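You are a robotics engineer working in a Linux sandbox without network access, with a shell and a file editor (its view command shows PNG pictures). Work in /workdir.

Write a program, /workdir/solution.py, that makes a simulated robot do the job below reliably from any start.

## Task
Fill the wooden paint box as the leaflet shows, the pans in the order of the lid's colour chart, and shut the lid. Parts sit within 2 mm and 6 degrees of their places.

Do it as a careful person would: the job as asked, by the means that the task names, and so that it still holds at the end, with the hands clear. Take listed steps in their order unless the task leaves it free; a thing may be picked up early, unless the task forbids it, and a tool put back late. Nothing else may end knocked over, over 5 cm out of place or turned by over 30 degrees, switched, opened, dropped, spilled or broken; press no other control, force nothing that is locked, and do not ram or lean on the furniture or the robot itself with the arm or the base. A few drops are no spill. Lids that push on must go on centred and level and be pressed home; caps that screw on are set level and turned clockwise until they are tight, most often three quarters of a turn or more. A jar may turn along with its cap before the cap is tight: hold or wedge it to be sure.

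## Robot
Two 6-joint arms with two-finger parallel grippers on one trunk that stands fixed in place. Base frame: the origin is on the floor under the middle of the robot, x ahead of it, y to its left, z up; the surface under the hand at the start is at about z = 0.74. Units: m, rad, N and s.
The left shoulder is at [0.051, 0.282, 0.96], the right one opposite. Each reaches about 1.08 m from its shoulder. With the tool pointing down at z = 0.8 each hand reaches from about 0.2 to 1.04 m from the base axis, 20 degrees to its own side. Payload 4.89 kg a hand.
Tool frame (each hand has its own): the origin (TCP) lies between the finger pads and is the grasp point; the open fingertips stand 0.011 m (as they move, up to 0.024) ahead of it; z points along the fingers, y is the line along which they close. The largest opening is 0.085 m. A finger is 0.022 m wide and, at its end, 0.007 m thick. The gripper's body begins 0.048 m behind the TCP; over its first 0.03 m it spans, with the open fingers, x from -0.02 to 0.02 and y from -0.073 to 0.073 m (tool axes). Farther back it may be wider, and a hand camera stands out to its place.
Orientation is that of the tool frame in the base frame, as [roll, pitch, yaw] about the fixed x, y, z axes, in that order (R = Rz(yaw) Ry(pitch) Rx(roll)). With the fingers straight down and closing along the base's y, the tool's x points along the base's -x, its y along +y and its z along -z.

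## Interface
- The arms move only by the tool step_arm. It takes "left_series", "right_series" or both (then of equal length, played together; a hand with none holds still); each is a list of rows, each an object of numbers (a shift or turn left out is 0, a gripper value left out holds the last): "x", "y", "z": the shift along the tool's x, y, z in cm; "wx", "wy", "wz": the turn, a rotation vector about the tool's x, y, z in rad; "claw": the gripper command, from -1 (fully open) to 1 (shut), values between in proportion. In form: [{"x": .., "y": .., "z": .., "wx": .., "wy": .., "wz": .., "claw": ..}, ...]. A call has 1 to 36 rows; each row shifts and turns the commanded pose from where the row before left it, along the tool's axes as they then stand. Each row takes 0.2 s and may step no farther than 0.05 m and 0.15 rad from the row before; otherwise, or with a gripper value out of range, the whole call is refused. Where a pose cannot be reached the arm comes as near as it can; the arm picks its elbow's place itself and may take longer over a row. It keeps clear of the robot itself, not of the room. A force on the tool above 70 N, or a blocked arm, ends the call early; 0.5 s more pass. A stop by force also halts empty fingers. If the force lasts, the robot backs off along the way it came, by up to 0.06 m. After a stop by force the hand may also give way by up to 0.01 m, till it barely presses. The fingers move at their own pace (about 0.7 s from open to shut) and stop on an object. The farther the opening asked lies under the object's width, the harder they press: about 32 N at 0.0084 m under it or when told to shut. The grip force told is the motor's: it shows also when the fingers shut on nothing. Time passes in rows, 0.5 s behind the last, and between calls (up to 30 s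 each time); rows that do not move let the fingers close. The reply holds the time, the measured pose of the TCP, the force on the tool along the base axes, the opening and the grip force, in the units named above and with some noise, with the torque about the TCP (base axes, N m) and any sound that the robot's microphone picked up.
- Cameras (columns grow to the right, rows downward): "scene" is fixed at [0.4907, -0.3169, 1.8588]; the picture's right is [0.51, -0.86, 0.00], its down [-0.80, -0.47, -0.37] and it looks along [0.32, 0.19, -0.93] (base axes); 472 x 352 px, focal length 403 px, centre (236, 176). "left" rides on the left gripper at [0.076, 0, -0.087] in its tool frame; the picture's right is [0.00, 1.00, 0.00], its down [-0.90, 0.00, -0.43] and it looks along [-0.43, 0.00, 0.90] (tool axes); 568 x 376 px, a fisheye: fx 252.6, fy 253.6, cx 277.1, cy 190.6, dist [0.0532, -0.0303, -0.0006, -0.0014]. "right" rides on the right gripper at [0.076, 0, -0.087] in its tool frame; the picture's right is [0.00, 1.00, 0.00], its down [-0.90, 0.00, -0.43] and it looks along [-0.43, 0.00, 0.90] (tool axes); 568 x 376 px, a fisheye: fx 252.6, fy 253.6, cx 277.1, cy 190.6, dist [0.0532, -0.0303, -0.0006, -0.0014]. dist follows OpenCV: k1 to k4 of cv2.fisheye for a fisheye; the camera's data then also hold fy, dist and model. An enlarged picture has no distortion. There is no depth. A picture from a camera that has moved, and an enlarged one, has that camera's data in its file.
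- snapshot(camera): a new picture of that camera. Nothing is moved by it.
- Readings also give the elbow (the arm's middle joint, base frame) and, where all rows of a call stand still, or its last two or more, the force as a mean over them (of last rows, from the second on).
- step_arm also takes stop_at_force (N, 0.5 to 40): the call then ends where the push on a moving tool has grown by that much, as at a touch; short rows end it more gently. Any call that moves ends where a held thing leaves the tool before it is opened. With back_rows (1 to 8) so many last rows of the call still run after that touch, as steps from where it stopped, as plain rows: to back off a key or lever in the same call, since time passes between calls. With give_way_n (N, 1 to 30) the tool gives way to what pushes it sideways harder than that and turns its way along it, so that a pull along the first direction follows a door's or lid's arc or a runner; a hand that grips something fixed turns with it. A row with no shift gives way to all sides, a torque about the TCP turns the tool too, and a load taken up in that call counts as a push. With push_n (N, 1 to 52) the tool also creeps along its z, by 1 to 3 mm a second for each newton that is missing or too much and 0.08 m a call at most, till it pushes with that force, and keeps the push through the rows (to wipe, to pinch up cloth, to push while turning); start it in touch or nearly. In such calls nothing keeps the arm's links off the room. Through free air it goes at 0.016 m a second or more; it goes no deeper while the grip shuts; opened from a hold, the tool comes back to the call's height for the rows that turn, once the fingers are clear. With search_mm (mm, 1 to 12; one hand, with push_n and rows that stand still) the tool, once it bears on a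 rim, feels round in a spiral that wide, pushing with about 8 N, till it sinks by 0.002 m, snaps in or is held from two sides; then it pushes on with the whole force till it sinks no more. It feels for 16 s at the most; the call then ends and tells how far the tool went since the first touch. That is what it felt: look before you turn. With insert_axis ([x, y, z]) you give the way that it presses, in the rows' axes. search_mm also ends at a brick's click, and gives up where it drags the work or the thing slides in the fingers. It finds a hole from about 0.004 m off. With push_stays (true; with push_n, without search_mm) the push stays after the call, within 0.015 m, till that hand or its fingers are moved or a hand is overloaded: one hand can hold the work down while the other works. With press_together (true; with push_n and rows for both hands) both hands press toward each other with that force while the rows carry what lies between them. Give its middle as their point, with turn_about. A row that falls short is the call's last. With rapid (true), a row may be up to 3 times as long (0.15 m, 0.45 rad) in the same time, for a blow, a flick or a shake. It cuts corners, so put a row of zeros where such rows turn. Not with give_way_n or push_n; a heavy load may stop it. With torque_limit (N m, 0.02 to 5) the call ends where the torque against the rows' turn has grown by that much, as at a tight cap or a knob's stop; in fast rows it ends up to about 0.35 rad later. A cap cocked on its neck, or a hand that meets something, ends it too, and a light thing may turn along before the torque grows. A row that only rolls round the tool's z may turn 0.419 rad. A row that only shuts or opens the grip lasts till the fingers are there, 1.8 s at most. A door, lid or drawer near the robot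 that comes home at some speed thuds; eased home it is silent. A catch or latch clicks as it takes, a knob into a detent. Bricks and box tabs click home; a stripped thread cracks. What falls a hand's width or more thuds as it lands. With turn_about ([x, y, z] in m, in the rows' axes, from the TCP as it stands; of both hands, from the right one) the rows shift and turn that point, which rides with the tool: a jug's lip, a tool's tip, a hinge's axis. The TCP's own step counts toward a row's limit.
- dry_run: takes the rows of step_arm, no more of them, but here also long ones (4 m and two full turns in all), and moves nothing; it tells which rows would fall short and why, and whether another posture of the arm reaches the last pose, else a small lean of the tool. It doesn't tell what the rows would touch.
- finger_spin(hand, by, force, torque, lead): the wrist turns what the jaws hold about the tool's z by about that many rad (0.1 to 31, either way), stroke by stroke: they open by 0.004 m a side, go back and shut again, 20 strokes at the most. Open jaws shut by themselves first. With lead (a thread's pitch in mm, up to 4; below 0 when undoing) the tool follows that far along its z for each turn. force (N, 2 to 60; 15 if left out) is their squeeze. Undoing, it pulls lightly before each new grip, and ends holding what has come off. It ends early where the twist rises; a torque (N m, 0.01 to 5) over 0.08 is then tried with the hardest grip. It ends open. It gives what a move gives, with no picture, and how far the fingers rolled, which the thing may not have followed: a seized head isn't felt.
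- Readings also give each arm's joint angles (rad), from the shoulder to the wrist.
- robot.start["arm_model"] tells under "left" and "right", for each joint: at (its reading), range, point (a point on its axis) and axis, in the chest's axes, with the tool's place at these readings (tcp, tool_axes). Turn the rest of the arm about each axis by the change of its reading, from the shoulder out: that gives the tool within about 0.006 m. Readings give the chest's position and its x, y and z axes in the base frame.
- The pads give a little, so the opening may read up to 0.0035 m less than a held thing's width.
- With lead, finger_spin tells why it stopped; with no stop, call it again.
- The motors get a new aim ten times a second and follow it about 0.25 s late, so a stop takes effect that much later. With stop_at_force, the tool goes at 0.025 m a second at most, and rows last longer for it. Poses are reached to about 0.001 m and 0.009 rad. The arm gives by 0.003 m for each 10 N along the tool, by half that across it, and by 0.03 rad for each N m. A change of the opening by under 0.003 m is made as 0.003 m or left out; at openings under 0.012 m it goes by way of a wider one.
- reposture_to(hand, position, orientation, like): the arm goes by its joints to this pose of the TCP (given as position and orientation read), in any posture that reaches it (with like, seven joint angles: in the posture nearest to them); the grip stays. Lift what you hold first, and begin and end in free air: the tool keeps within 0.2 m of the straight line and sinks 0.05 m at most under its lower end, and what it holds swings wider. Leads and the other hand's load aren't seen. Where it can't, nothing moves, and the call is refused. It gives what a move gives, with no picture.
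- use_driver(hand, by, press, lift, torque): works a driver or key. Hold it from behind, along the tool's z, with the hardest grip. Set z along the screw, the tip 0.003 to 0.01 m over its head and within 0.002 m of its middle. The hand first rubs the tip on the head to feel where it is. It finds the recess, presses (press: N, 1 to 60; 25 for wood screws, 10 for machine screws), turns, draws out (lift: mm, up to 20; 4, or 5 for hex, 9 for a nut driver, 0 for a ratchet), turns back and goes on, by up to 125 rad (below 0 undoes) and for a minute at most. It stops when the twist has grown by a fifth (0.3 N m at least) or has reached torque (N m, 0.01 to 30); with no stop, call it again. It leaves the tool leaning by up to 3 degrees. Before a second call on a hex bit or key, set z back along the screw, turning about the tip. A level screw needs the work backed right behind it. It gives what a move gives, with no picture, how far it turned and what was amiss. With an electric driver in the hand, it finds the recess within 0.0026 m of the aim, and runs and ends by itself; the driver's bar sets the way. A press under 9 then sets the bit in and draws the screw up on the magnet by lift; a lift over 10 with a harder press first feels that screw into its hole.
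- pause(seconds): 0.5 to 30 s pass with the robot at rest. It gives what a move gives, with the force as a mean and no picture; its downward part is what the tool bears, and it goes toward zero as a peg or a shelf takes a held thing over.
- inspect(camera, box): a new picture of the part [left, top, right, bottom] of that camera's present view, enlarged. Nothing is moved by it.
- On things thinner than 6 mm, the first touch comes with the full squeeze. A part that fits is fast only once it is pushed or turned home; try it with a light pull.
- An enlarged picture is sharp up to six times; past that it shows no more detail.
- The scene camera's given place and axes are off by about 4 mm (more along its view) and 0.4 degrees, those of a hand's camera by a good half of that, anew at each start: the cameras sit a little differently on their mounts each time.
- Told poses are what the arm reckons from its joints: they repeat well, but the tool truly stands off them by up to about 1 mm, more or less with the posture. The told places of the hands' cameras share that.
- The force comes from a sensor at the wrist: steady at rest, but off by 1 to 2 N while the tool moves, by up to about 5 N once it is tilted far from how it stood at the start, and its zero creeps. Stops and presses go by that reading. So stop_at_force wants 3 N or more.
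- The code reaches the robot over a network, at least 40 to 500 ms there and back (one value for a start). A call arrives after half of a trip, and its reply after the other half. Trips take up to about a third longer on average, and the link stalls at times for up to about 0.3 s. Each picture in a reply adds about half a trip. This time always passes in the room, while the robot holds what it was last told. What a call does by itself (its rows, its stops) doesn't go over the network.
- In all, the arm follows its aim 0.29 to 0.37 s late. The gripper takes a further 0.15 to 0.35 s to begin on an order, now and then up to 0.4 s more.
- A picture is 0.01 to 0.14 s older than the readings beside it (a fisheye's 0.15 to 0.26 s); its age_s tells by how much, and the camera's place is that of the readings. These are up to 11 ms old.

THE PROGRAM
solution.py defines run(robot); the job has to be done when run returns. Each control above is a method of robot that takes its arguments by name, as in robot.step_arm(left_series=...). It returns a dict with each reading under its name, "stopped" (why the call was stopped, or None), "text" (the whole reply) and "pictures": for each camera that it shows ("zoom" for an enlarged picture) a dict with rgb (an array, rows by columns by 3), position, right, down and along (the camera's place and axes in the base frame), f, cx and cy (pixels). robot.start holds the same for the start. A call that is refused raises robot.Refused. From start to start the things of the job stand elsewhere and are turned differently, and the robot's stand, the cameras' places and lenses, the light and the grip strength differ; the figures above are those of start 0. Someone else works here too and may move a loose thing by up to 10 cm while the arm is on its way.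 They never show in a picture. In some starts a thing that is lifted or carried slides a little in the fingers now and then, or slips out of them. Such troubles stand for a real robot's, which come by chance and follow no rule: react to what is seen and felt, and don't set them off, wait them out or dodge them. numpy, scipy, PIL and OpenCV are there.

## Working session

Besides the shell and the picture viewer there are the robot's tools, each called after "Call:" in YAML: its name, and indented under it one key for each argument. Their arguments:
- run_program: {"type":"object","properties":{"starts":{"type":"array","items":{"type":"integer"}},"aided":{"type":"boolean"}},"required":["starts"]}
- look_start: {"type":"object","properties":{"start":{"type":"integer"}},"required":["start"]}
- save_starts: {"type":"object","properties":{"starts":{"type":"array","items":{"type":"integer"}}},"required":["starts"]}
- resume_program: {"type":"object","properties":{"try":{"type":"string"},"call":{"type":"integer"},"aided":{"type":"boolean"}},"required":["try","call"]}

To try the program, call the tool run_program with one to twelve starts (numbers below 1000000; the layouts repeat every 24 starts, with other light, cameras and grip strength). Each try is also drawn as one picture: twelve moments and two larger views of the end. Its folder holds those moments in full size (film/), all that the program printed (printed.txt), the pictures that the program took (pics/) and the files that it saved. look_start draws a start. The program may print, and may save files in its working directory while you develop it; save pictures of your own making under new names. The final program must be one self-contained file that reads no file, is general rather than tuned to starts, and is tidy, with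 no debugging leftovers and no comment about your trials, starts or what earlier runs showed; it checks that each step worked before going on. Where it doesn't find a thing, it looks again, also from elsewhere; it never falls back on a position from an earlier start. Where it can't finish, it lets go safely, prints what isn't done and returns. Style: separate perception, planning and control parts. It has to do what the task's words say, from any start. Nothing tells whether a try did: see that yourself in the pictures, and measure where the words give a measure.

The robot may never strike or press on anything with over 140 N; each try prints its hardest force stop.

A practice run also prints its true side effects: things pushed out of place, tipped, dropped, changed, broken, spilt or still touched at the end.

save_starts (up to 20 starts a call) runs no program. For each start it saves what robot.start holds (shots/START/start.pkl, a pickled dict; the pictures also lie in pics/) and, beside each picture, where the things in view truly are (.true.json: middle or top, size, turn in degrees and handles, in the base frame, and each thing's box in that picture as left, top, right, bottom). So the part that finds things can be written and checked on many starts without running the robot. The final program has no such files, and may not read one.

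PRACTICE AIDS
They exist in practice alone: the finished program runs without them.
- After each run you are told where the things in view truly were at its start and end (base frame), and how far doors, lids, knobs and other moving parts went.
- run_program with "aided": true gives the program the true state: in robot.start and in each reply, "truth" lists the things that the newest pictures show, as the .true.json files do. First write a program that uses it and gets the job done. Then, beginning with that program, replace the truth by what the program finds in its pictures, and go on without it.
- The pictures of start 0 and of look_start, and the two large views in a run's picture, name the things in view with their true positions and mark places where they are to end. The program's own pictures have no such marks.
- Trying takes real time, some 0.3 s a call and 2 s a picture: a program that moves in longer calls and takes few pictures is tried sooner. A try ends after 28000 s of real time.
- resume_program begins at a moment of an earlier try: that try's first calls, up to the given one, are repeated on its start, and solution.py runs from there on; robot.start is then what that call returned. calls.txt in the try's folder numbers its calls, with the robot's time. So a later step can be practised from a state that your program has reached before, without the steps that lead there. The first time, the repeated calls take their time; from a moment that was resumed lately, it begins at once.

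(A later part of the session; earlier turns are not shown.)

Call:
run_program:
  starts: [2022,2023,2025,2026,138,142]

```text
start 2022: the program ran to its end; ended at 587 s after 361 calls; force stops 0; side effects: none; picture: runs/031_start2022/film.png
truly, at the start (base frame, m): wooden paint box middle [0.735, -0.062, 0.751], turned 152.0 degrees; large green pan middle [0.933, 0.088, 0.748], turned 66.0 degrees; large red pan middle [0.722, 0.108, 0.748], turned -94.0 degrees; large blue pan middle [0.842, 0.121, 0.748], turned -29.0 degrees; large yellow pan middle [0.886, 0.184, 0.748], turned -153.0 degrees; large black pan middle [0.768, 0.225, 0.748], turned 84.0 degrees; large pink pan middle [0.633, 0.141, 0.748], turned 179.0 degrees; large brown pan middle [0.578, -0.324, 0.748], turned -130.0 degrees; large teal pan middle [0.732, -0.368, 0.748], turned -120.0 degrees; large orange pan middle [0.534, -0.197, 0.748], turned 73.0 degrees; large purple pan middle [0.891, -0.262, 0.748], turned -117.0 degrees; steel water cup middle [0.76, -0.292, 0.751], turned 89.0 degrees; white wax block middle [0.539, 0.237, 0.747], turned -178.0 degrees; travel brush middle [0.822, -0.301, 0.747], turned 158.0 degrees; paint box lid middle [0.668, -0.19, 0.824], turned to 125.0 degrees (shut 0.0, open 125.0)
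truly, at the end (base frame, m): wooden paint box middle [0.732, -0.061, 0.751], turned 152.0 degrees; large green pan middle [0.933, 0.088, 0.748], turned 66.0 degrees; large red pan middle [0.737, -0.118, 0.763], turned -28.0 degrees; large blue pan middle [0.82, -0.092, 0.763], turned -28.0 degrees; large yellow pan middle [0.791, -0.147, 0.763], turned -28.0 degrees; large black pan middle [0.768, 0.225, 0.748], turned 84.0 degrees; large pink pan middle [0.709, -0.103, 0.763], turned 152.0 degrees; large brown pan middle [0.578, -0.324, 0.748], turned -130.0 degrees; large teal pan middle [0.48, 0.029, 0.748], turned -178.0 degrees; steel water cup middle [0.76, -0.292, 0.751], turned 89.0 degrees; white wax block middle [0.539, 0.237, 0.747], turned -178.0 degrees; travel brush middle [0.822, -0.301, 0.747], turned 158.0 degrees
truly, parts that move: paint box lid turns from 0 (shut) to 125 (open) degrees: 125 at the start, -0 to 125 on the way, -0 at the end
[38] Trying again: a part slipped out of the fingers.
[65] fake orange pan (-31.0 -62.0 0.0 | 0.0 0.0 0.0)
[69] Trying again: the box isn't where it was.
[164] fake teal pan (62.0 0.0 0.0 | 0.0 0.0 0.0)
[172] Trying again: the box isn't where it was.
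[185] Trying again: the box isn't where it was.
[193] Trying again: the box isn't where it was.
[201] Trying again: the box isn't where it was.
[209] Trying again: the box isn't where it was.
[217] Trying again: the box isn't where it was.
[225] Trying again: the box isn't where it was.
[233] Trying again: the box isn't where it was.
[241] Trying again: the box isn't where it was.
[249] Trying again: the box isn't where it was.
[257] Trying again: the box isn't where it was.
[265] Trying again: the box isn't where it was.
[273] Trying again: the box isn't where it was.
[281] Trying again: the box isn't where it was.
[289] Trying again: the box isn't where it was.
[297] Trying again: the box isn't where it was.
[305] Trying again: the box isn't where it was.
[313] Trying again: the box isn't where it was.
[321] Trying again: the box isn't where it was.
[329] Trying again: the box isn't where it was.
[337] Trying again: the box isn't where it was.
[345] Trying again: the box isn't where it was.
[353] Trying again: the box isn't where it was.
[361] Trying again: the box isn't where it was.
[361] Giving up: a step failed time and again (Defeat). Traceback (most recent call last):
  File "solution.py", line 2241, in run
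    step()
    ~~~~^^
  File "solution.py", line 1822, in do
    self.persist(self.put_in, parts[:count + 1])
    ~~~~~~~~~~~~^^^^^^^^^^^^^^^^^^^^^^^^^^^^^^^^
  File "solution.py", line 1835, in persist
    raise Defeat("a step failed time and again")
<run_path>.Defeat: a step failed time and again

[362] Not done: the teal pan isn't in its place; the green pan isn't in its place; the brown pan isn't in its place; the black pan isn't in its place; the wax block isn't in its place; the water cup isn't in its place; the brush isn't in its place; the lid isn't shut.
cpu 96s sim 587s calls 362

start 2023: the program ran to its end; ended at 710 s after 340 calls; force stops 0; side effects: none; picture: runs/031_start2023/film.png
truly, at the start (base frame, m): wooden paint box middle [0.78, 0.008, 0.751], turned 0.0 degrees; large green pan middle [0.853, -0.129, 0.748], turned -48.0 degrees; large red pan middle [0.771, 0.209, 0.748], turned 36.0 degrees; large blue pan middle [0.829, 0.272, 0.748], turned 40.0 degrees; large yellow pan middle [0.943, -0.009, 0.748], turned -92.0 degrees; large black pan middle [0.933, 0.146, 0.748], turned -103.0 degrees; large pink pan middle [0.576, 0.219, 0.748], turned -101.0 degrees; large brown pan middle [0.623, -0.119, 0.748], turned -91.0 degrees; large teal pan middle [0.696, -0.202, 0.748], turned 144.0 degrees; large orange pan middle [0.824, -0.334, 0.748], turned 31.0 degrees; large purple pan middle [0.852, -0.439, 0.748], turned -47.0 degrees; steel water cup middle [0.695, -0.34, 0.751], turned -59.0 degrees; white wax block middle [0.847, -0.223, 0.747], turned 10.0 degrees; travel brush middle [0.942, -0.268, 0.747], turned 157.0 degrees; paint box lid middle [0.781, 0.153, 0.824], turned to 125.0 degrees (shut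 0.0, open 125.0)
truly, at the end (base frame, m): wooden paint box middle [0.772, 0.008, 0.751], turned 0.0 degrees; large yellow pan middle [0.68, 0.055, 0.763], turned -180.0 degrees; large orange pan middle [0.711, 0.055, 0.763], turned 0.0 degrees
truly, parts that move: paint box lid turns from 0 (shut) to 125 (open) degrees: 125 at the start, -0 to 125 on the way, -0 at the end
[148] fake teal pan (62.0 0.0 0.0 | 0.0 0.0 0.0)
[158] Trying again: the box has been moved.
[192] fake green pan (62.0 0.0 0.0 | 0.0 0.0 0.0)
[202] Trying again: the box has been moved.
[341] The box is filled and shut.
cpu 79s sim 710s calls 341

start 2025: the program ran to its end; ended at 656 s after 352 calls; force stops 0; side effects: none; picture: runs/031_start2025/film.png
truly, at the start (base frame, m): wooden paint box middle [0.78, -0.019, 0.751], turned -102.0 degrees; large green pan middle [0.786, 0.183, 0.748], turned 175.0 degrees; large red pan middle [0.667, 0.15, 0.748], turned 14.0 degrees; large blue pan middle [0.837, 0.315, 0.748], turned -148.0 degrees; large yellow pan middle [0.603, -0.002, 0.748], turned 128.0 degrees; large black pan middle [0.563, 0.217, 0.748], turned -36.0 degrees; large pink pan middle [0.968, 0.208, 0.748], turned 70.0 degrees; large brown pan middle [0.712, -0.352, 0.748], turned 143.0 degrees; large teal pan middle [0.622, -0.161, 0.748], turned 170.0 degrees; large orange pan middle [0.761, -0.254, 0.748], turned -133.0 degrees; large purple pan middle [0.881, -0.247, 0.748], turned 92.0 degrees; steel water cup middle [0.808, -0.411, 0.751], turned -26.0 degrees; white wax block middle [0.689, 0.299, 0.747], turned 125.0 degrees; travel brush middle [0.809, -0.273, 0.747], turned 152.0 degrees; paint box lid middle [0.921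, -0.05, 0.824], turned to 125.0 degrees (shut 0.0, open 125.0)
truly, at the end (base frame, m): wooden paint box middle [0.774, -0.017, 0.751], turned -101.0 degrees; large green pan middle [0.767, 0.015, 0.763], turned -101.0 degrees; large red pan middle [0.827, 0.003, 0.763], turned 79.0 degrees; large blue pan middle [0.779, 0.076, 0.763], turned 79.0 degrees; large yellow pan middle [0.839, 0.064, 0.763], turned 78.0 degrees; large black pan middle [0.754, -0.045, 0.763], turned -102.0 degrees; large pink pan middle [0.821, -0.027, 0.763], turned 79.0 degrees; large brown pan middle [0.76, -0.015, 0.763], turned -101.0 degrees; large teal pan middle [0.772, 0.046, 0.763], turned -101.0 degrees; large orange pan middle [0.833, 0.034, 0.763], turned -101.0 degrees; large purple pan middle [0.815, -0.057, 0.763], turned 79.0 degrees; steel water cup middle [0.803, -0.107, 0.761], turned -7.0 degrees; white wax block middle [0.745, -0.095, 0.764], turned 79.0 degrees; travel brush middle [0.714, -0.004, 0.765], turned 145.0 degrees
truly, parts that move: paint box lid turns from 0 (shut) to 125 (open) degrees: 125 at the start, -0 to 125 on the way, -0 at the end
[57] Trying again: a part slipped out of the fingers.
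[133] fake purple pan (-31.0 -62.0 0.0 | 0.0 0.0 0.0)
[137] Trying again: the box isn't where it was.
[190] fake teal pan (62.0 0.0 0.0 | 0.0 0.0 0.0)
[200] Trying again: the box has been moved.
[255] Trying again: a part slipped out of the fingers.
[353] The box is filled and shut.
cpu 77s sim 656s calls 353

start 2026: the program ran to its end; ended at 672 s after 339 calls; force stops 0; side effects: none; picture: runs/031_start2026/film.png
truly, at the start (base frame, m): wooden paint box middle [0.913, 0.057, 0.751], turned -9.0 degrees; large green pan middle [0.712, -0.035, 0.748], turned 154.0 degrees; large red pan middle [0.689, 0.173, 0.748], turned -52.0 degrees; large yellow pan middle [0.564, 0.052, 0.748], turned -136.0 degrees; large black pan middle [0.8, 0.256, 0.748], turned -132.0 degrees; large pink pan middle [0.675, 0.261, 0.748], turned -159.0 degrees; large brown pan middle [0.755, -0.275, 0.748], turned -84.0 degrees; large teal pan middle [0.579, -0.035, 0.748], turned 120.0 degrees; large orange pan middle [0.616, -0.214, 0.748], turned -151.0 degrees; large purple pan middle [0.634, 0.022, 0.748], turned -108.0 degrees; steel water cup middle [0.75, -0.143, 0.751], turned 148.0 degrees; white wax block middle [0.61, -0.092, 0.747], turned -10.0 degrees; travel brush middle [0.848, -0.184, 0.747], turned 137.0 degrees; paint box lid middle [0.936, 0.199, 0.824], turned to 125.0 degrees (shut 0.0, open 125.0)
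truly, at the end (base frame, m): wooden paint box middle [0.913, 0.056, 0.751], turned -9.0 degrees; large green pan middle [0.882, 0.047, 0.763], turned 171.0 degrees; large red pan middle [0.891, 0.109, 0.763], turned -10.0 degrees; large blue pan middle [0.82, 0.057, 0.763], turned 171.0 degrees; large yellow pan middle [0.83, 0.118, 0.763], turned 171.0 degrees; large black pan middle [0.943, 0.037, 0.763], turned 171.0 degrees; large pink pan middle [0.922, 0.103, 0.763], turned 171.0 degrees; large brown pan middle [0.912, 0.042, 0.763], turned -9.0 degrees; large teal pan middle [0.851, 0.052, 0.763], turned 171.0 degrees; large orange pan middle [0.861, 0.113, 0.763], turned 171.0 degrees; large purple pan middle [0.953, 0.098, 0.763], turned 170.0 degrees; steel water cup middle [1.002, 0.088, 0.761], turned 154.0 degrees; white wax block middle [0.993, 0.029, 0.764], turned -9.0 degrees; travel brush middle [0.903, -0.005, 0.765], turned -124.0 degrees
truly, parts that move: paint box lid turns from 0 (shut) to 125 (open) degrees: 125 at the start, -0 to 125 on the way, -0 at the end
[67] fake yellow pan (31.0 -62.0 0.0 | 0.0 0.0 0.0)
[71] Trying again: the box isn't where it was.
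[74] Trying again: a part slipped out of the fingers.
[133] fake pink pan (0.0 -62.0 0.0 | 0.0 0.0 0.0)
[143] Trying again: the box has been moved.
[340] The box is filled and shut.
cpu 89s sim 672s calls 340

start 138: the program ran to its end; ended at 760 s after 371 calls; force stops 0; side effects: none; picture: runs/031_start138/film.png
truly, at the start (base frame, m): wooden paint box middle [0.795, 0.032, 0.751], turned -7.0 degrees; large green pan middle [0.584, 0.076, 0.748], turned -10.0 degrees; large red pan middle [0.761, 0.202, 0.748], turned 129.0 degrees; large blue pan middle [1.004, 0.222, 0.748], turned -40.0 degrees; large yellow pan middle [0.693, 0.28, 0.748], turned -167.0 degrees; large black pan middle [0.92, 0.24, 0.748], turned 49.0 degrees; large pink pan middle [0.761, 0.277, 0.748], turned -140.0 degrees; large brown pan middle [0.613, -0.148, 0.748], turned -155.0 degrees; large teal pan middle [0.588, -0.033, 0.748], turned 139.0 degrees; large orange pan middle [0.725, -0.298, 0.748], turned 102.0 degrees; large purple pan middle [0.627, -0.251, 0.748], turned 169.0 degrees; steel water cup middle [0.887, -0.309, 0.751], turned 78.0 degrees; white wax block middle [0.879, 0.171, 0.747], turned -113.0 degrees; travel brush middle [0.771, -0.166, 0.747], turned 131.0 degrees; paint box lid middle [0.813, 0.176, 0.824], turned to 125.0 degrees (shut 0.0, open 125.0)
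truly, at the end (base frame, m): wooden paint box middle [0.786, 0.029, 0.751], turned -8.0 degrees; large green pan middle [0.755, 0.019, 0.763], turned -8.0 degrees; large blue pan middle [0.693, 0.027, 0.763], turned -7.0 degrees; large black pan middle [0.816, 0.011, 0.763], turned -8.0 degrees; large brown pan middle [0.786, 0.015, 0.763], turned 172.0 degrees; large teal pan middle [0.724, 0.023, 0.763], turned 173.0 degrees; large purple pan middle [0.824, 0.072, 0.763], turned 172.0 degrees; white wax block middle [0.867, 0.004, 0.764], turned -7.0 degrees; travel brush middle [0.777, -0.033, 0.765], turned -122.0 degrees
truly, parts that move: paint box lid turns from 0 (shut) to 125 (open) degrees: 125 at the start, -0 to 125 on the way, -0 at the end
[191] fake green pan (31.0 0.0 0.0 | 0.0 0.0 0.0)
[201] Trying again: the box has been moved.
[239] fake brown pan (31.0 0.0 0.0 | 0.0 0.0 0.0)
[248] Trying again: the box has been moved.
[372] The box is filled and shut.
cpu 94s sim 760s calls 372

start 142: the program ran to its end; ended at 835 s after 415 calls; force stops 0; side effects: none; picture: runs/031_start142/film.png
truly, at the start (base frame, m): wooden paint box middle [0.732, -0.038, 0.751], turned -16.0 degrees; large green pan middle [0.534, -0.133, 0.748], turned 104.0 degrees; large red pan middle [0.702, 0.172, 0.748], turned -35.0 degrees; large blue pan middle [0.916, 0.085, 0.748], turned 40.0 degrees; large yellow pan middle [0.871, 0.238, 0.748], turned -12.0 degrees; large black pan middle [0.8, 0.131, 0.748], turned 96.0 degrees; large pink pan middle [0.98, 0.127, 0.748], turned 61.0 degrees; large brown pan middle [0.764, -0.457, 0.748], turned -75.0 degrees; large teal pan middle [0.591, -0.326, 0.748], turned 50.0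 degrees; large orange pan middle [0.635, -0.214, 0.748], turned -142.0 degrees; large purple pan middle [0.908, -0.031, 0.748], turned -57.0 degrees; steel water cup middle [0.721, -0.395, 0.751], turned -166.0 degrees; white wax block middle [0.816, -0.242, 0.747], turned -94.0 degrees; travel brush middle [0.718, -0.265, 0.747], turned 141.0 degrees; paint box lid middle [0.772, 0.101, 0.824], turned to 125.0 degrees (shut 0.0, open 125.0)
truly, at the end (base frame, m): wooden paint box middle [0.721, -0.043, 0.751], turned -16.0 degrees; large green pan middle [0.689, -0.048, 0.763], turned -16.0 degrees; large red pan middle [0.706, 0.011, 0.763], turned -16.0 degrees; large blue pan middle [0.629, -0.032, 0.763], turned -16.0 degrees; large yellow pan middle [0.646, 0.028, 0.763], turned -16.0 degrees; large black pan middle [0.748, -0.066, 0.763], turned 164.0 degrees; large pink pan middle [0.736, 0.002, 0.763], turned -16.0 degrees; large brown pan middle [0.718, -0.057, 0.763], turned -16.0 degrees; large teal pan middle [0.659, -0.04, 0.763], turned -16.0 degrees; large orange pan middle [0.676, 0.02, 0.763], turned 164.0 degrees; large purple pan middle [0.765, -0.006, 0.763], turned 164.0 degrees; steel water cup middle [0.813, -0.022, 0.761], turned -93.0 degrees; white wax block middle [0.797, -0.08, 0.764], turned 164.0 degrees; travel brush middle [0.704, -0.103, 0.765], turned -130.0 degrees
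truly, parts that move: paint box lid turns from 0 (shut) to 125 (open) degrees: 125 at the start, -0 to 125 on the way, -0 at the end
[157] fake pink pan (31.0 0.0 0.0 | 0.0 0.0 0.0)
[167] Trying again: the box has been moved.
[240] fake teal pan (62.0 0.0 0.0 | 0.0 0.0 0.0)
[241] Trying again: a part slipped out of the fingers.
[264] Trying again: the box has been moved.
[416] The box is filled and shut.
cpu 114s sim 835s calls 416
```

```bash
cd /workdir && ls src dev && wc -l src/*.py && awk -v a=160 -v b=200 '{n=substr($1,2)+0; if(n>=a&&n<=b)print}' runs/031_start2022/trace.txt | cut -c1-220
```

```text
dev:
alias_tail.py
brush_meas.py
build.sh
calls.py
core_tmp.py
debug_tail.py
drop_tail.py
drops.sh
ed.py
fake_tail.py
final_look.py
lay.py
m1.py
m2.py
m3.py
m4.py
m5.py
mont.py
probe_lib.py
replay.py
room0.pkl
room1.pkl
room10.pkl
room11.pkl
room12.pkl
room13.pkl
room14.pkl
room15.pkl
room16.pkl
room17.pkl
room18.pkl
room19.pkl
room2.pkl
room20.pkl
room21.pkl
room22.pkl
room23.pkl
room3.pkl
room4.pkl
room5.pkl
room6.pkl
room7.pkl
room8.pkl
room9.pkl
rp.py
solution_021.py
solution_024.py
solution_025.py
special_tail.py
t1.py
t10.py
t11.py
t12.py
t13.py
t14.py
t15.py
t16.py
t17.py
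t18.py
t19.py
t2.py
t3.py
t4.py
t5.py
t6.py
t7.py
t8.py
t9.py

src:
a_common.py
b_shapes.py
c_perception.py
d_planning.py
e_control.py
f_job.py
   117 src/a_common.py
   204 src/b_shapes.py
   720 src/c_perception.py
   579 src/d_planning.py
   172 src/e_control.py
   449 src/f_job.py
  2241 total
[164 309s] find_box 738.8,-58.4,762.0@152.5
[164 309s] PRINT fake teal pan (62.0 0.0 0.0 | 0.0 0.0 0.0)
[165 314s] heard: click
[166 314s] fit_box sup 0.04 0.03 None
[166 314s] SEARCH_BOX PRINT
[168 317s] find_box False
[170 319s] find_box False
[172 322s] find_box False
[172 322s] PRINT Trying again: the box isn't where it was.
[175 331s] STOP row 11 (right hand): the force on the tool changed by as mu
[175 331s] RELEASE off (0.0 -0.4 -4.7 | 0.0 -0.4 -0.1) w 38.0 F [0.  0.  0.8]
[179 337s] find_box False
[179 337s] fit_box sup 0.06 0.07 None
[179 337s] SEARCH_BOX PRINT
[181 340s] find_box False
[183 342s] find_box False
[185 345s] find_box False
[185 345s] PRINT Trying again: the box isn't where it was.
[187 348s] find_box False
[187 348s] fit_box sup 0.07 0.07 None
[187 348s] SEARCH_BOX PRINT
[189 350s] find_box False
[191 353s] find_box False
[193 356s] find_box False
[193 356s] PRINT Trying again: the box isn't where it was.
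[195 359s] find_box False
[195 359s] fit_box sup 0.07 0.07 None
[195 359s] SEARCH_BOX PRINT
[197 361s] find_box False
[199 364s] find_box False
```

```bash
cd /workdir && cat src/f_job.py
```

```text
# ----------------------------------------------------------------------------
# The job
# ----------------------------------------------------------------------------

class Job:
    TRIES = 24
    SQUEEZE = 9 * MM
    WELL_SEATED, STILL_SEATED = 1.7 * MM, 3 * MM

    def __init__(self, robot):
        self.robot, self.rig, self.overhead = robot, Rig(robot), Overhead(robot)
        self.world = None
        self.overhead_correction = None
        self.unseen = None
        self.held = None
        self.in_doubt = False
        self.shut = False

    def do(self):
        self.persist(self.survey)
        parts = self.world.parts
        for part in parts:
            self.persist(self.bring_out, part)
        for count in range(len(parts)):
            self.persist(self.put_in, parts[:count + 1])
        self.persist(self.complete)
        self.persist(self.shut_lid)

    def persist(self, step, *arguments):
        """Repeats a step until it tells that it is done."""
        for _ in range(self.TRIES):
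            try:
                self.let_go()
                if step(*arguments):
                    return
            except Setback as setback:
                print(f"Trying again: {setback}.")
        raise Defeat("a step failed time and again")

    def withdraw(self):
        """Takes the hands clear; what is still held is first lowered onto whatever is below."""
        arm = self.rig.arm
        if self.held:
            arm.feel([shift(z=TABLE - place(arm.tool)[2]) @ arm.tool], 4)
            self.release(None)
        if self.world:
            self.rig.park(self.world)

    def undone(self):
        if self.world is None or not self.world.parts:
            return ["the box isn't filled", "the lid isn't shut"]
        return ([f"the {part.name} isn't in its place" for part in self.world.parts if not part.seated]
                + ([] if self.shut else ["the lid isn't shut"]))

    # --- Finding things ---

    def sweep(self, leaflet):
        """Views of the whole table from above."""
        views = []
        self.rig.glide("right", parked("right"))
        for side in SIDES:
            for tool in survey_poses(side, leaflet):
                self.rig.glide(side, tool)
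                self.rig.arm.calibrate()
                views.append(self.rig.arm.look())
            self.rig.glide(side, parked(side))
        return views

    def survey(self):
        first = [View(picture, camera_pose(picture), white_balance(picture))
                 for picture in self.robot.start["pictures"].values()]
        views = self.sweep(find_leaflet(first))
        leaflet, box = find_leaflet(first + views), find_box(views, box_cover(LID_OPEN))
        if leaflet is None or box is None:
            raise Setback("the box or the leaflet doesn't show")
        world = self.world = World(*table_borders(first + views), leaflet, box)
        pans = read_chart(first + views, box, world.lid) or self.read_chart()
        wells = [(name, PAN, well) for name, well in zip(pans, PAN_WELLS)]
        wells += [(kind.name, kind, well) for kind, well in OTHER_WELLS.items()]
        behind_lid = apply(box, [0, 0.16, 0])
        world.parts = [Part(name, kind, shift(*well, kind.size[2] / 2 - kind.well_depth), behind_lid)
                       for name, kind, well in wells]
        self.align_overhead(self.box_from_above())
        self.unseen = table_cells(world)
        self.take_in(views)
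        return True

    def read_chart(self):
        lid = lid_pose(self.world.box, self.world.lid)
        view = self.look_at(apply(lid, patch(0.09, 0.06, -2 * MM)), -lid[:3, 2])
        pans = view and read_chart([view], self.world.box, self.world.lid)
        self.rig.park(self.world)
        if not pans:
            raise Setback("the colour chart can't be read")
        return pans

    def look_at(self, points, facing=Z):
        """A view of these points; None if no hand gets to see them."""
        arm = self.rig.go_to_any(self.world, plan_looks(self.world, points, self.rig.tools(), facing), WIDE_OPEN)
        return arm and arm.look()

    def take_in(self, views):
        """Notes the loose parts that show in the views, and what of the table these cover."""
        sightings = []
        for view in views:
            sightings += find_parts(view, self.world)
            self.unseen = overlooked(view, self.world, self.unseen)
        self.world.note(distinct(sightings))

    def lose(self, part, where):
        part.pose, part.seated, part.last_seen = None, False, where
        self.unseen = table_cells(self.world)

    def look_around(self, part, near):
        """Looks at a place from three sides; tells whether a part shows there, however it lies."""
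        spot = np.r_[near[:2], BOX_TOP] + patch(0.01, 0.01)
        ways = heading(self.rig.arm.tool) + np.array([0, 120, 240]) * DEG
        views = [self.look_at(spot, unit(np.array([np.cos(way), np.sin(way), 1.4]))) for way in ways]
        sighting = find_fallen([view for view in views if view], self.world, part, near)
        if sighting:
            part.kind, part.pose = sighting.kind, sighting.pose
            part.seated = part.sits(inverse(self.world.box) @ part.pose, self.WELL_SEATED)
        return sighting is not None

    def make_out(self, part, view):
        """Tells whether a part shows in a view, or on a closer look at something in it."""
        self.take_in([view])
        return part.pose is not None or any(self.look_around(part, near)
                                            for near in likely_places(view, self.world, part)[:2])

    def find_nearby(self, part):
        """Tells whether a part shows about where it was. One that was missed twice may lean on something."""
        if len(part.misses) < 2:
            view = self.look_at(np.r_[part.last_seen[:2], BOX_TOP] + patch(0.01, 0.01))
            if view and self.make_out(part, view):
                return True
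        return self.look_around(part, part.last_seen)

    def find_on_table(self, part):
        """Looks from one place after another, outward from where the part was, and behind the lid."""
        for radius, lid in ((0.15, self.world.lid), (0.15, LID_UPRIGHT), (2, LID_OPEN), (2, LID_UPRIGHT)):
            cells = self.unseen[length(self.unseen - part.last_seen) < radius]
            if len(cells):
                self.swing_lid(lid)
            while len(cells):
                cell = cells[length(cells - part.last_seen).argmin()]
                cells = cells[length(cells - cell) > 0.025]
                view = self.look_at(cell + patch(0.02, 0.02))
                if view and self.make_out(part, view):
                    return True
                cells = overlooked(view, self.world, cells) if view else cells
        return False

    def find_on_box(self, part):
        self.swing_lid(LID_OPEN)
        return any(self.look_around(part, apply(self.world.box, [x, y, 0]))
                   for x in (-0.09, 0, 0.09) for y in (-0.05, 0.05))

    def search(self, part):
        for _ in range(2):
            if self.find_nearby(part) or self.find_on_table(part) or self.find_on_box(part):
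                return
            self.lose(part, part.last_seen)
        raise Defeat(f"the {part.name} is nowhere to be seen")

    def measure_box(self, views, blockers=()):
        """The box's exact pose as these views have it."""
        box = fit_box(views, self.world, blockers)
        if box is None:
            self.in_doubt = True
            self.search_box()
            raise Setback("the box isn't where it was")
        self.world.box = shift(*place(box)[:2], BOX_TOP) @ turn(heading(box) * Z)
        return box

    def search_box(self):
        """Draws the hand back step by step until the box shows."""
        arm = self.rig.arm
        for _ in range(3):
            arm.move([arm.tool @ shift(z=-0.05)], most_shift=0.015)
            box = self.box_in(arm.look())
            if box is not None:
                self.world.box = box
                return

    def box_in(self, view, least_support=0.6):
        """The box's pose in a view, or None. A match that is turned far round is taken for a mistake."""
        box = find_box([view], box_cover(self.world.lid, self.world.parts), least_support)
        return box if box is not None and abs(heading(inverse(self.world.box) @ box)) < 60 * DEG else None

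    def box_from_above(self):
        return self.box_in(self.overhead.look_at(place(self.world.box) + patch(0.19, 0.19)))

    def align_overhead(self, seen):
        """Notes how far off the fixed camera, whose pose is rough, sees the box."""
        if seen is not None:
            self.overhead_correction = self.world.box @ inverse(seen)

    def watch_box(self):
        """Looks whether the box has been moved while the arm was on its way."""
        seen = self.box_from_above()
        if seen is None or self.overhead_correction is None:
            box = self.box_in(self.rig.arm.look(), least_support=0.85)
        else:
            box = self.overhead_correction @ seen
        if box is not None and stands_elsewhere(box, self.world.box):
            self.world.box, self.in_doubt = box, True
            self.rig.come_free(self.world)
            raise Setback("the box has been moved")
        self.align_overhead(seen)

    # --- Moving parts ---

    def bring_out(self, part):
        """Sees to it that a part lies where it can be taken while the lid is wide open."""
        if part.seated or part.pose is not None and lid_for(self.world, part) == LID_OPEN:
            return True
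        self.advance(part)
        return False

    def put_in(self, parts):
        """Attends to the first of the parts that isn't in its well; tells whether there is none."""
        if self.in_doubt:
            self.check_box()
        due = next((part for part in parts if not part.seated), None)
        if due:
            self.advance(due)
        return due is None

    def complete(self):
        """Tells whether a look into the box shows all the parts in their wells."""
        self.in_doubt |= all(part.seated for part in self.world.parts)
        return self.put_in(self.world.parts)

    def advance(self, part):
        """Takes a part into its well, or to a place from which it can go there."""
        if part.pose is None:
            self.search(part)
            return
        lid = lid_for(self.world, part)
        if lid is None:
            self.drag_out(part)
            return
        self.swing_lid(lid)
        transfer = self.aim(part)
        self.pick(part, transfer)
        self.watch_box()
        if transfer.spot is None:
            self.seat(part, transfer.seat)
        else:
            self.set_down(transfer.spot)
        part.misses.clear()

    def drag_out(self, part):
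        """Draws a part that the fingers can't get round into the open, with their tips on top of it."""
        drag, where = plan_drag(self.world, part), place(part.pose)
        if drag is None:
            self.lose(part, where)
            raise Setback(f"no hand gets at the {part.name}")
        side, tool, move = drag
        arm = self.rig.go(self.world, side, approach(tool)[0], 0)
        self.lose(part, where + move)
        arm.move([tool @ shift(z=-0.01)], most_shift=0.012)
        arm.feel([tool @ shift(z=3 * MM)], 4, most_shift=MM)
        pressed = shift(z=-1.5 * MM) @ arm.tool
        arm.feel([pressed, shift(*move) @ pressed], 15, most_shift=2 * MM)
        arm.move(approach(arm.tool)[:1], most_shift=0.012)

    def aim(self, part):
        """Brings a hand above a part and looks where exactly it lies; tells how to take it."""
        for _ in range(4):
            before, transfer = part.pose, plan_transfer(self.world, part)
            if transfer is None:
                raise Setback(f"no hand gets at the {part.name}")
            side, grasp = transfer[:2]
            part.misses.append((side, before @ grasp.tool))
            arm = self.rig.go(self.world, side, approach(before @ grasp.tool)[0], grasp.opening)
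            self.watch_box()
            part.pose = find_again(arm.look_at(part.kind), self.world, part)
            if part.pose is None:
                self.lose(part, place(before))
                raise Setback(f"the {part.name} isn't where it was")
            change = inverse(before) @ part.pose
            if (length(place(change)) < 8 * MM and abs(heading(change)) < 10 * DEG
                    and Space(self.world, side, part).just_allows(approach(part.pose @ grasp.tool), grasp.opening)):
                return transfer
            part.misses.pop()
        raise Setback(f"the {part.name} doesn't keep its place")

    def pick(self, part, transfer):
        arm, grasp, pose = self.rig.arm, transfer.grasp, part.pose
        tool, eye = pose @ grasp.tool, place(arm.tool @ arm.mount)
        arm.move([approach(tool)[0], tool @ shift(z=-0.02)], most_shift=0.015)
        if arm.feel([tool @ shift(z=-0.017), tool], 5) and length(place(arm.tool) - place(tool)) > 2 * MM:
            arm.move(approach(tool)[:1])
            self.lose(part, place(pose))
            raise Setback(f"the fingers met something at the {part.name}")
        least_width = grasp.width if transfer.spot is None else min(part.kind.size[:2])
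        arm.grip(least_width - self.SQUEEZE)
        if not least_width - 5 * MM < arm.width < grasp.width + 3 * MM:
            arm.grip(grasp.opening)
            arm.move(approach(tool)[:1])
            raise Setback(f"the fingers didn't get the {part.name}")
        way_out = lift(tool, part.kind, pose)
        part.kind, grasp = as_put_down(part.kind, grasp)
        part.pose, self.held = None, Hold(part, grasp, pose, eye, arm.tool)
        arm.move(way_out, most_shift=0.015)

    def carry(self, target):
        """Carries the held part to above its target."""
        part, grasp = self.held[:2]
        hover = descent(target @ grasp.tool, part.kind.size[2])[0]
        load = part_block(part.kind, inverse(grasp.tool))
        return self.rig.go(self.world, self.rig.arm.side, hover, grasp.width, load)

    def release(self, pose):
        part, self.held, arm = self.held.part, None, self.rig.arm
        arm.grip(release_opening(arm.width + MM))
        part.pose = pose
        arm.move([shift(z=part.kind.size[2] + HOVER) @ arm.tool], most_shift=0.012)

    def set_down(self, spot):
        arm, tool = self.carry(spot), spot @ self.held.grasp.tool
        hover = arm.tool
        arm.feel([shift(z=0.02) @ tool, shift(z=-0.5 * MM) @ tool], 4, most_shift=3 * MM)
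        if place(arm.tool)[2] > place(tool)[2] + 0.011:
            arm.move([hover])
            self.take_in([arm.look()])
            self.world.taken_spots.append(part_block(self.held.part.kind, spot))
            raise Setback("something lies where the part was to go")
        self.release(spot)

    def insert(self, seat):
        """Lowers the held part from above its well into it, which may drag the box; tells whether it went in."""
        arm, kind = self.rig.arm, self.held.part.kind
        views, hover = arm.look_at(kind), arm.tool
        box = self.measure_box(views, [part_block(kind, hover @ self.held.in_hand()).grown(2 * MM)])
        held = fit_held(views, kind, self.held.in_hand(place(box)[2] - BOX_TOP))
        if held is None:
            raise Setback(f"the {self.held.part.name} doesn't show between the fingers")
        home, mouth = (box @ shift(z=up) @ seat @ inverse(held) for up in (0, kind.well_depth))
        home = shift(z=max(place(box)[2] + 0.5 * MM - lowest_point(home, arm.width), -0.5 * MM)) @ home
        arm.move([shift(z=0.012) @ mouth, shift(z=4 * MM) @ mouth], most_shift=8 * MM)
        arm.feel([shift(z=3 * MM) @ mouth, home], 8, most_shift=2 * MM)
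        if kind is not BRUSH and place(arm.tool)[2] > place(home)[2] + 1.6 * MM:
            arm.wiggle_down()
        x, y, above = place(arm.tool) - place(home)
        if above < 2.5 * MM:
            self.world.box = shift(x, y) @ self.world.box
            return True
        arm.move([shift(z=0.01) @ arm.tool, shift(z=3 * MM) @ hover], most_shift=0.012)
        return False

    def seat(self, part, seat):
        arm = self.carry(self.world.box @ seat)
        if not any(self.insert(seat) for _ in range(2)):
            self.in_doubt = True
            raise Setback(f"the {part.name} doesn't go into its well")
        self.release(self.world.box @ seat)
        views = arm.look_at(part.kind)
        pose = fit_seated(views, self.world, self.measure_box(views), part)
        part.seated = part.sits(pose, self.WELL_SEATED)
        if pose is None:
            self.lose(part, place(part.pose))
        if not part.seated:
            raise Setback(f"the {part.name} doesn't sit well")

    def let_go(self):
        """Puts down on the table what the hand still holds."""
        if self.held is None:
            return
        (part, grasp), arm = self.held[:2], self.rig.arm
        arm.grip(0)
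        if arm.width < 5 * MM:
            self.held = None
            return self.lose(part, arm.shortly_before())
        spot = plan_spot(self.world, part, arm.side, grasp, arm.tool @ inverse(grasp.tool))
        if spot is None:
            raise Setback(f"there is no room to put the {part.name} down")
        self.set_down(spot)

    # --- The box and its lid ---

    def check_box(self):
        """Looks anew where the box stands and whether the parts in it sit in their own wells.

        It takes a view of the whole box, for from close by one well looks like the next.
        """
        self.swing_lid(LID_OPEN)
        view = self.look_at(apply(self.world.box, patch(0.11, 0.07, 0.01)))
        if view is None:
            raise Setback("no hand gets a look into the box")
        box = self.box_in(view)
        if box is not None and stands_elsewhere(box, self.world.box):
            self.world.box = box
        box = self.measure_box([view])
        for part in self.world.parts:
            if part.seated and not part.sits(fit_seated([view], self.world, box, part), self.STILL_SEATED):
                self.lose(part, place(box @ part.seat))
        self.in_doubt, self.overhead_correction = False, None

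    def lead_lid(self, goal):
        """Leads the lid by its free edge, held loosely between the fingers."""
        swing = next(plan_swings(self.world, goal), None)
        if swing is None:
            raise Setback("no hand gets at the lid")
        arm = self.rig.go(self.world, swing.side, swing.tools[0], swing.widths[0])
        self.watch_box()
        arm.move([swing.tools[0], swing.tools[1] @ shift(z=-0.03)], most_shift=0.015)
        blocked = arm.feel(swing.tools[1:-1], 10, swing.widths[1:-1], 8 * MM)
        arm.move([arm.tool @ shift(z=-STAND_OFF)], most_shift=8 * MM)
        self.robot.pause(seconds=2)
        expected = self.world.lid if blocked else goal
        angle = lid_angle(arm.look(), self.world.box, expected)
        self.world.lid = expected if angle is None else angle
        if blocked:
            raise Setback("the lid doesn't give way")

    def swing_lid(self, goal):
        if abs(self.world.lid - goal) > 5 * DEG:
            self.lead_lid(goal)
        if abs(self.world.lid - goal) > 5 * DEG:
            raise Setback("the lid doesn't stand as it should")

    def shut_lid(self):
        self.swing_lid(0)
        top = apply(self.world.box, [0, -0.06, 2 * LID.half[2]])
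        arm = self.rig.go_to_any(self.world, plan_presses(self.world, top, self.rig.tools()), 0)
        if arm is None:
            raise Setback("no hand gets at the lid")
        above = arm.tool
        gap = lowest_point(above, 0) - top[2]
        arm.feel([shift(z=-gap - 4 * MM) @ above], 6, most_shift=2 * MM)
        self.shut = lowest_point(arm.tool, 0) < top[2] + 2.5 * MM
        arm.move([above])
        return self.shut


def run(robot):
    """Does the job. Whatever ends it, the hands let go and come clear, and what isn't done is told."""
    job = Job(robot)
    for step in (job.do, job.withdraw):
        try:
            step()
        except Exception as trouble:
            print(f"Giving up: {trouble} ({type(trouble).__name__}).")
    print("Not done: " + "; ".join(job.undone()) + "." if job.undone() else "The box is filled and shut.")
```

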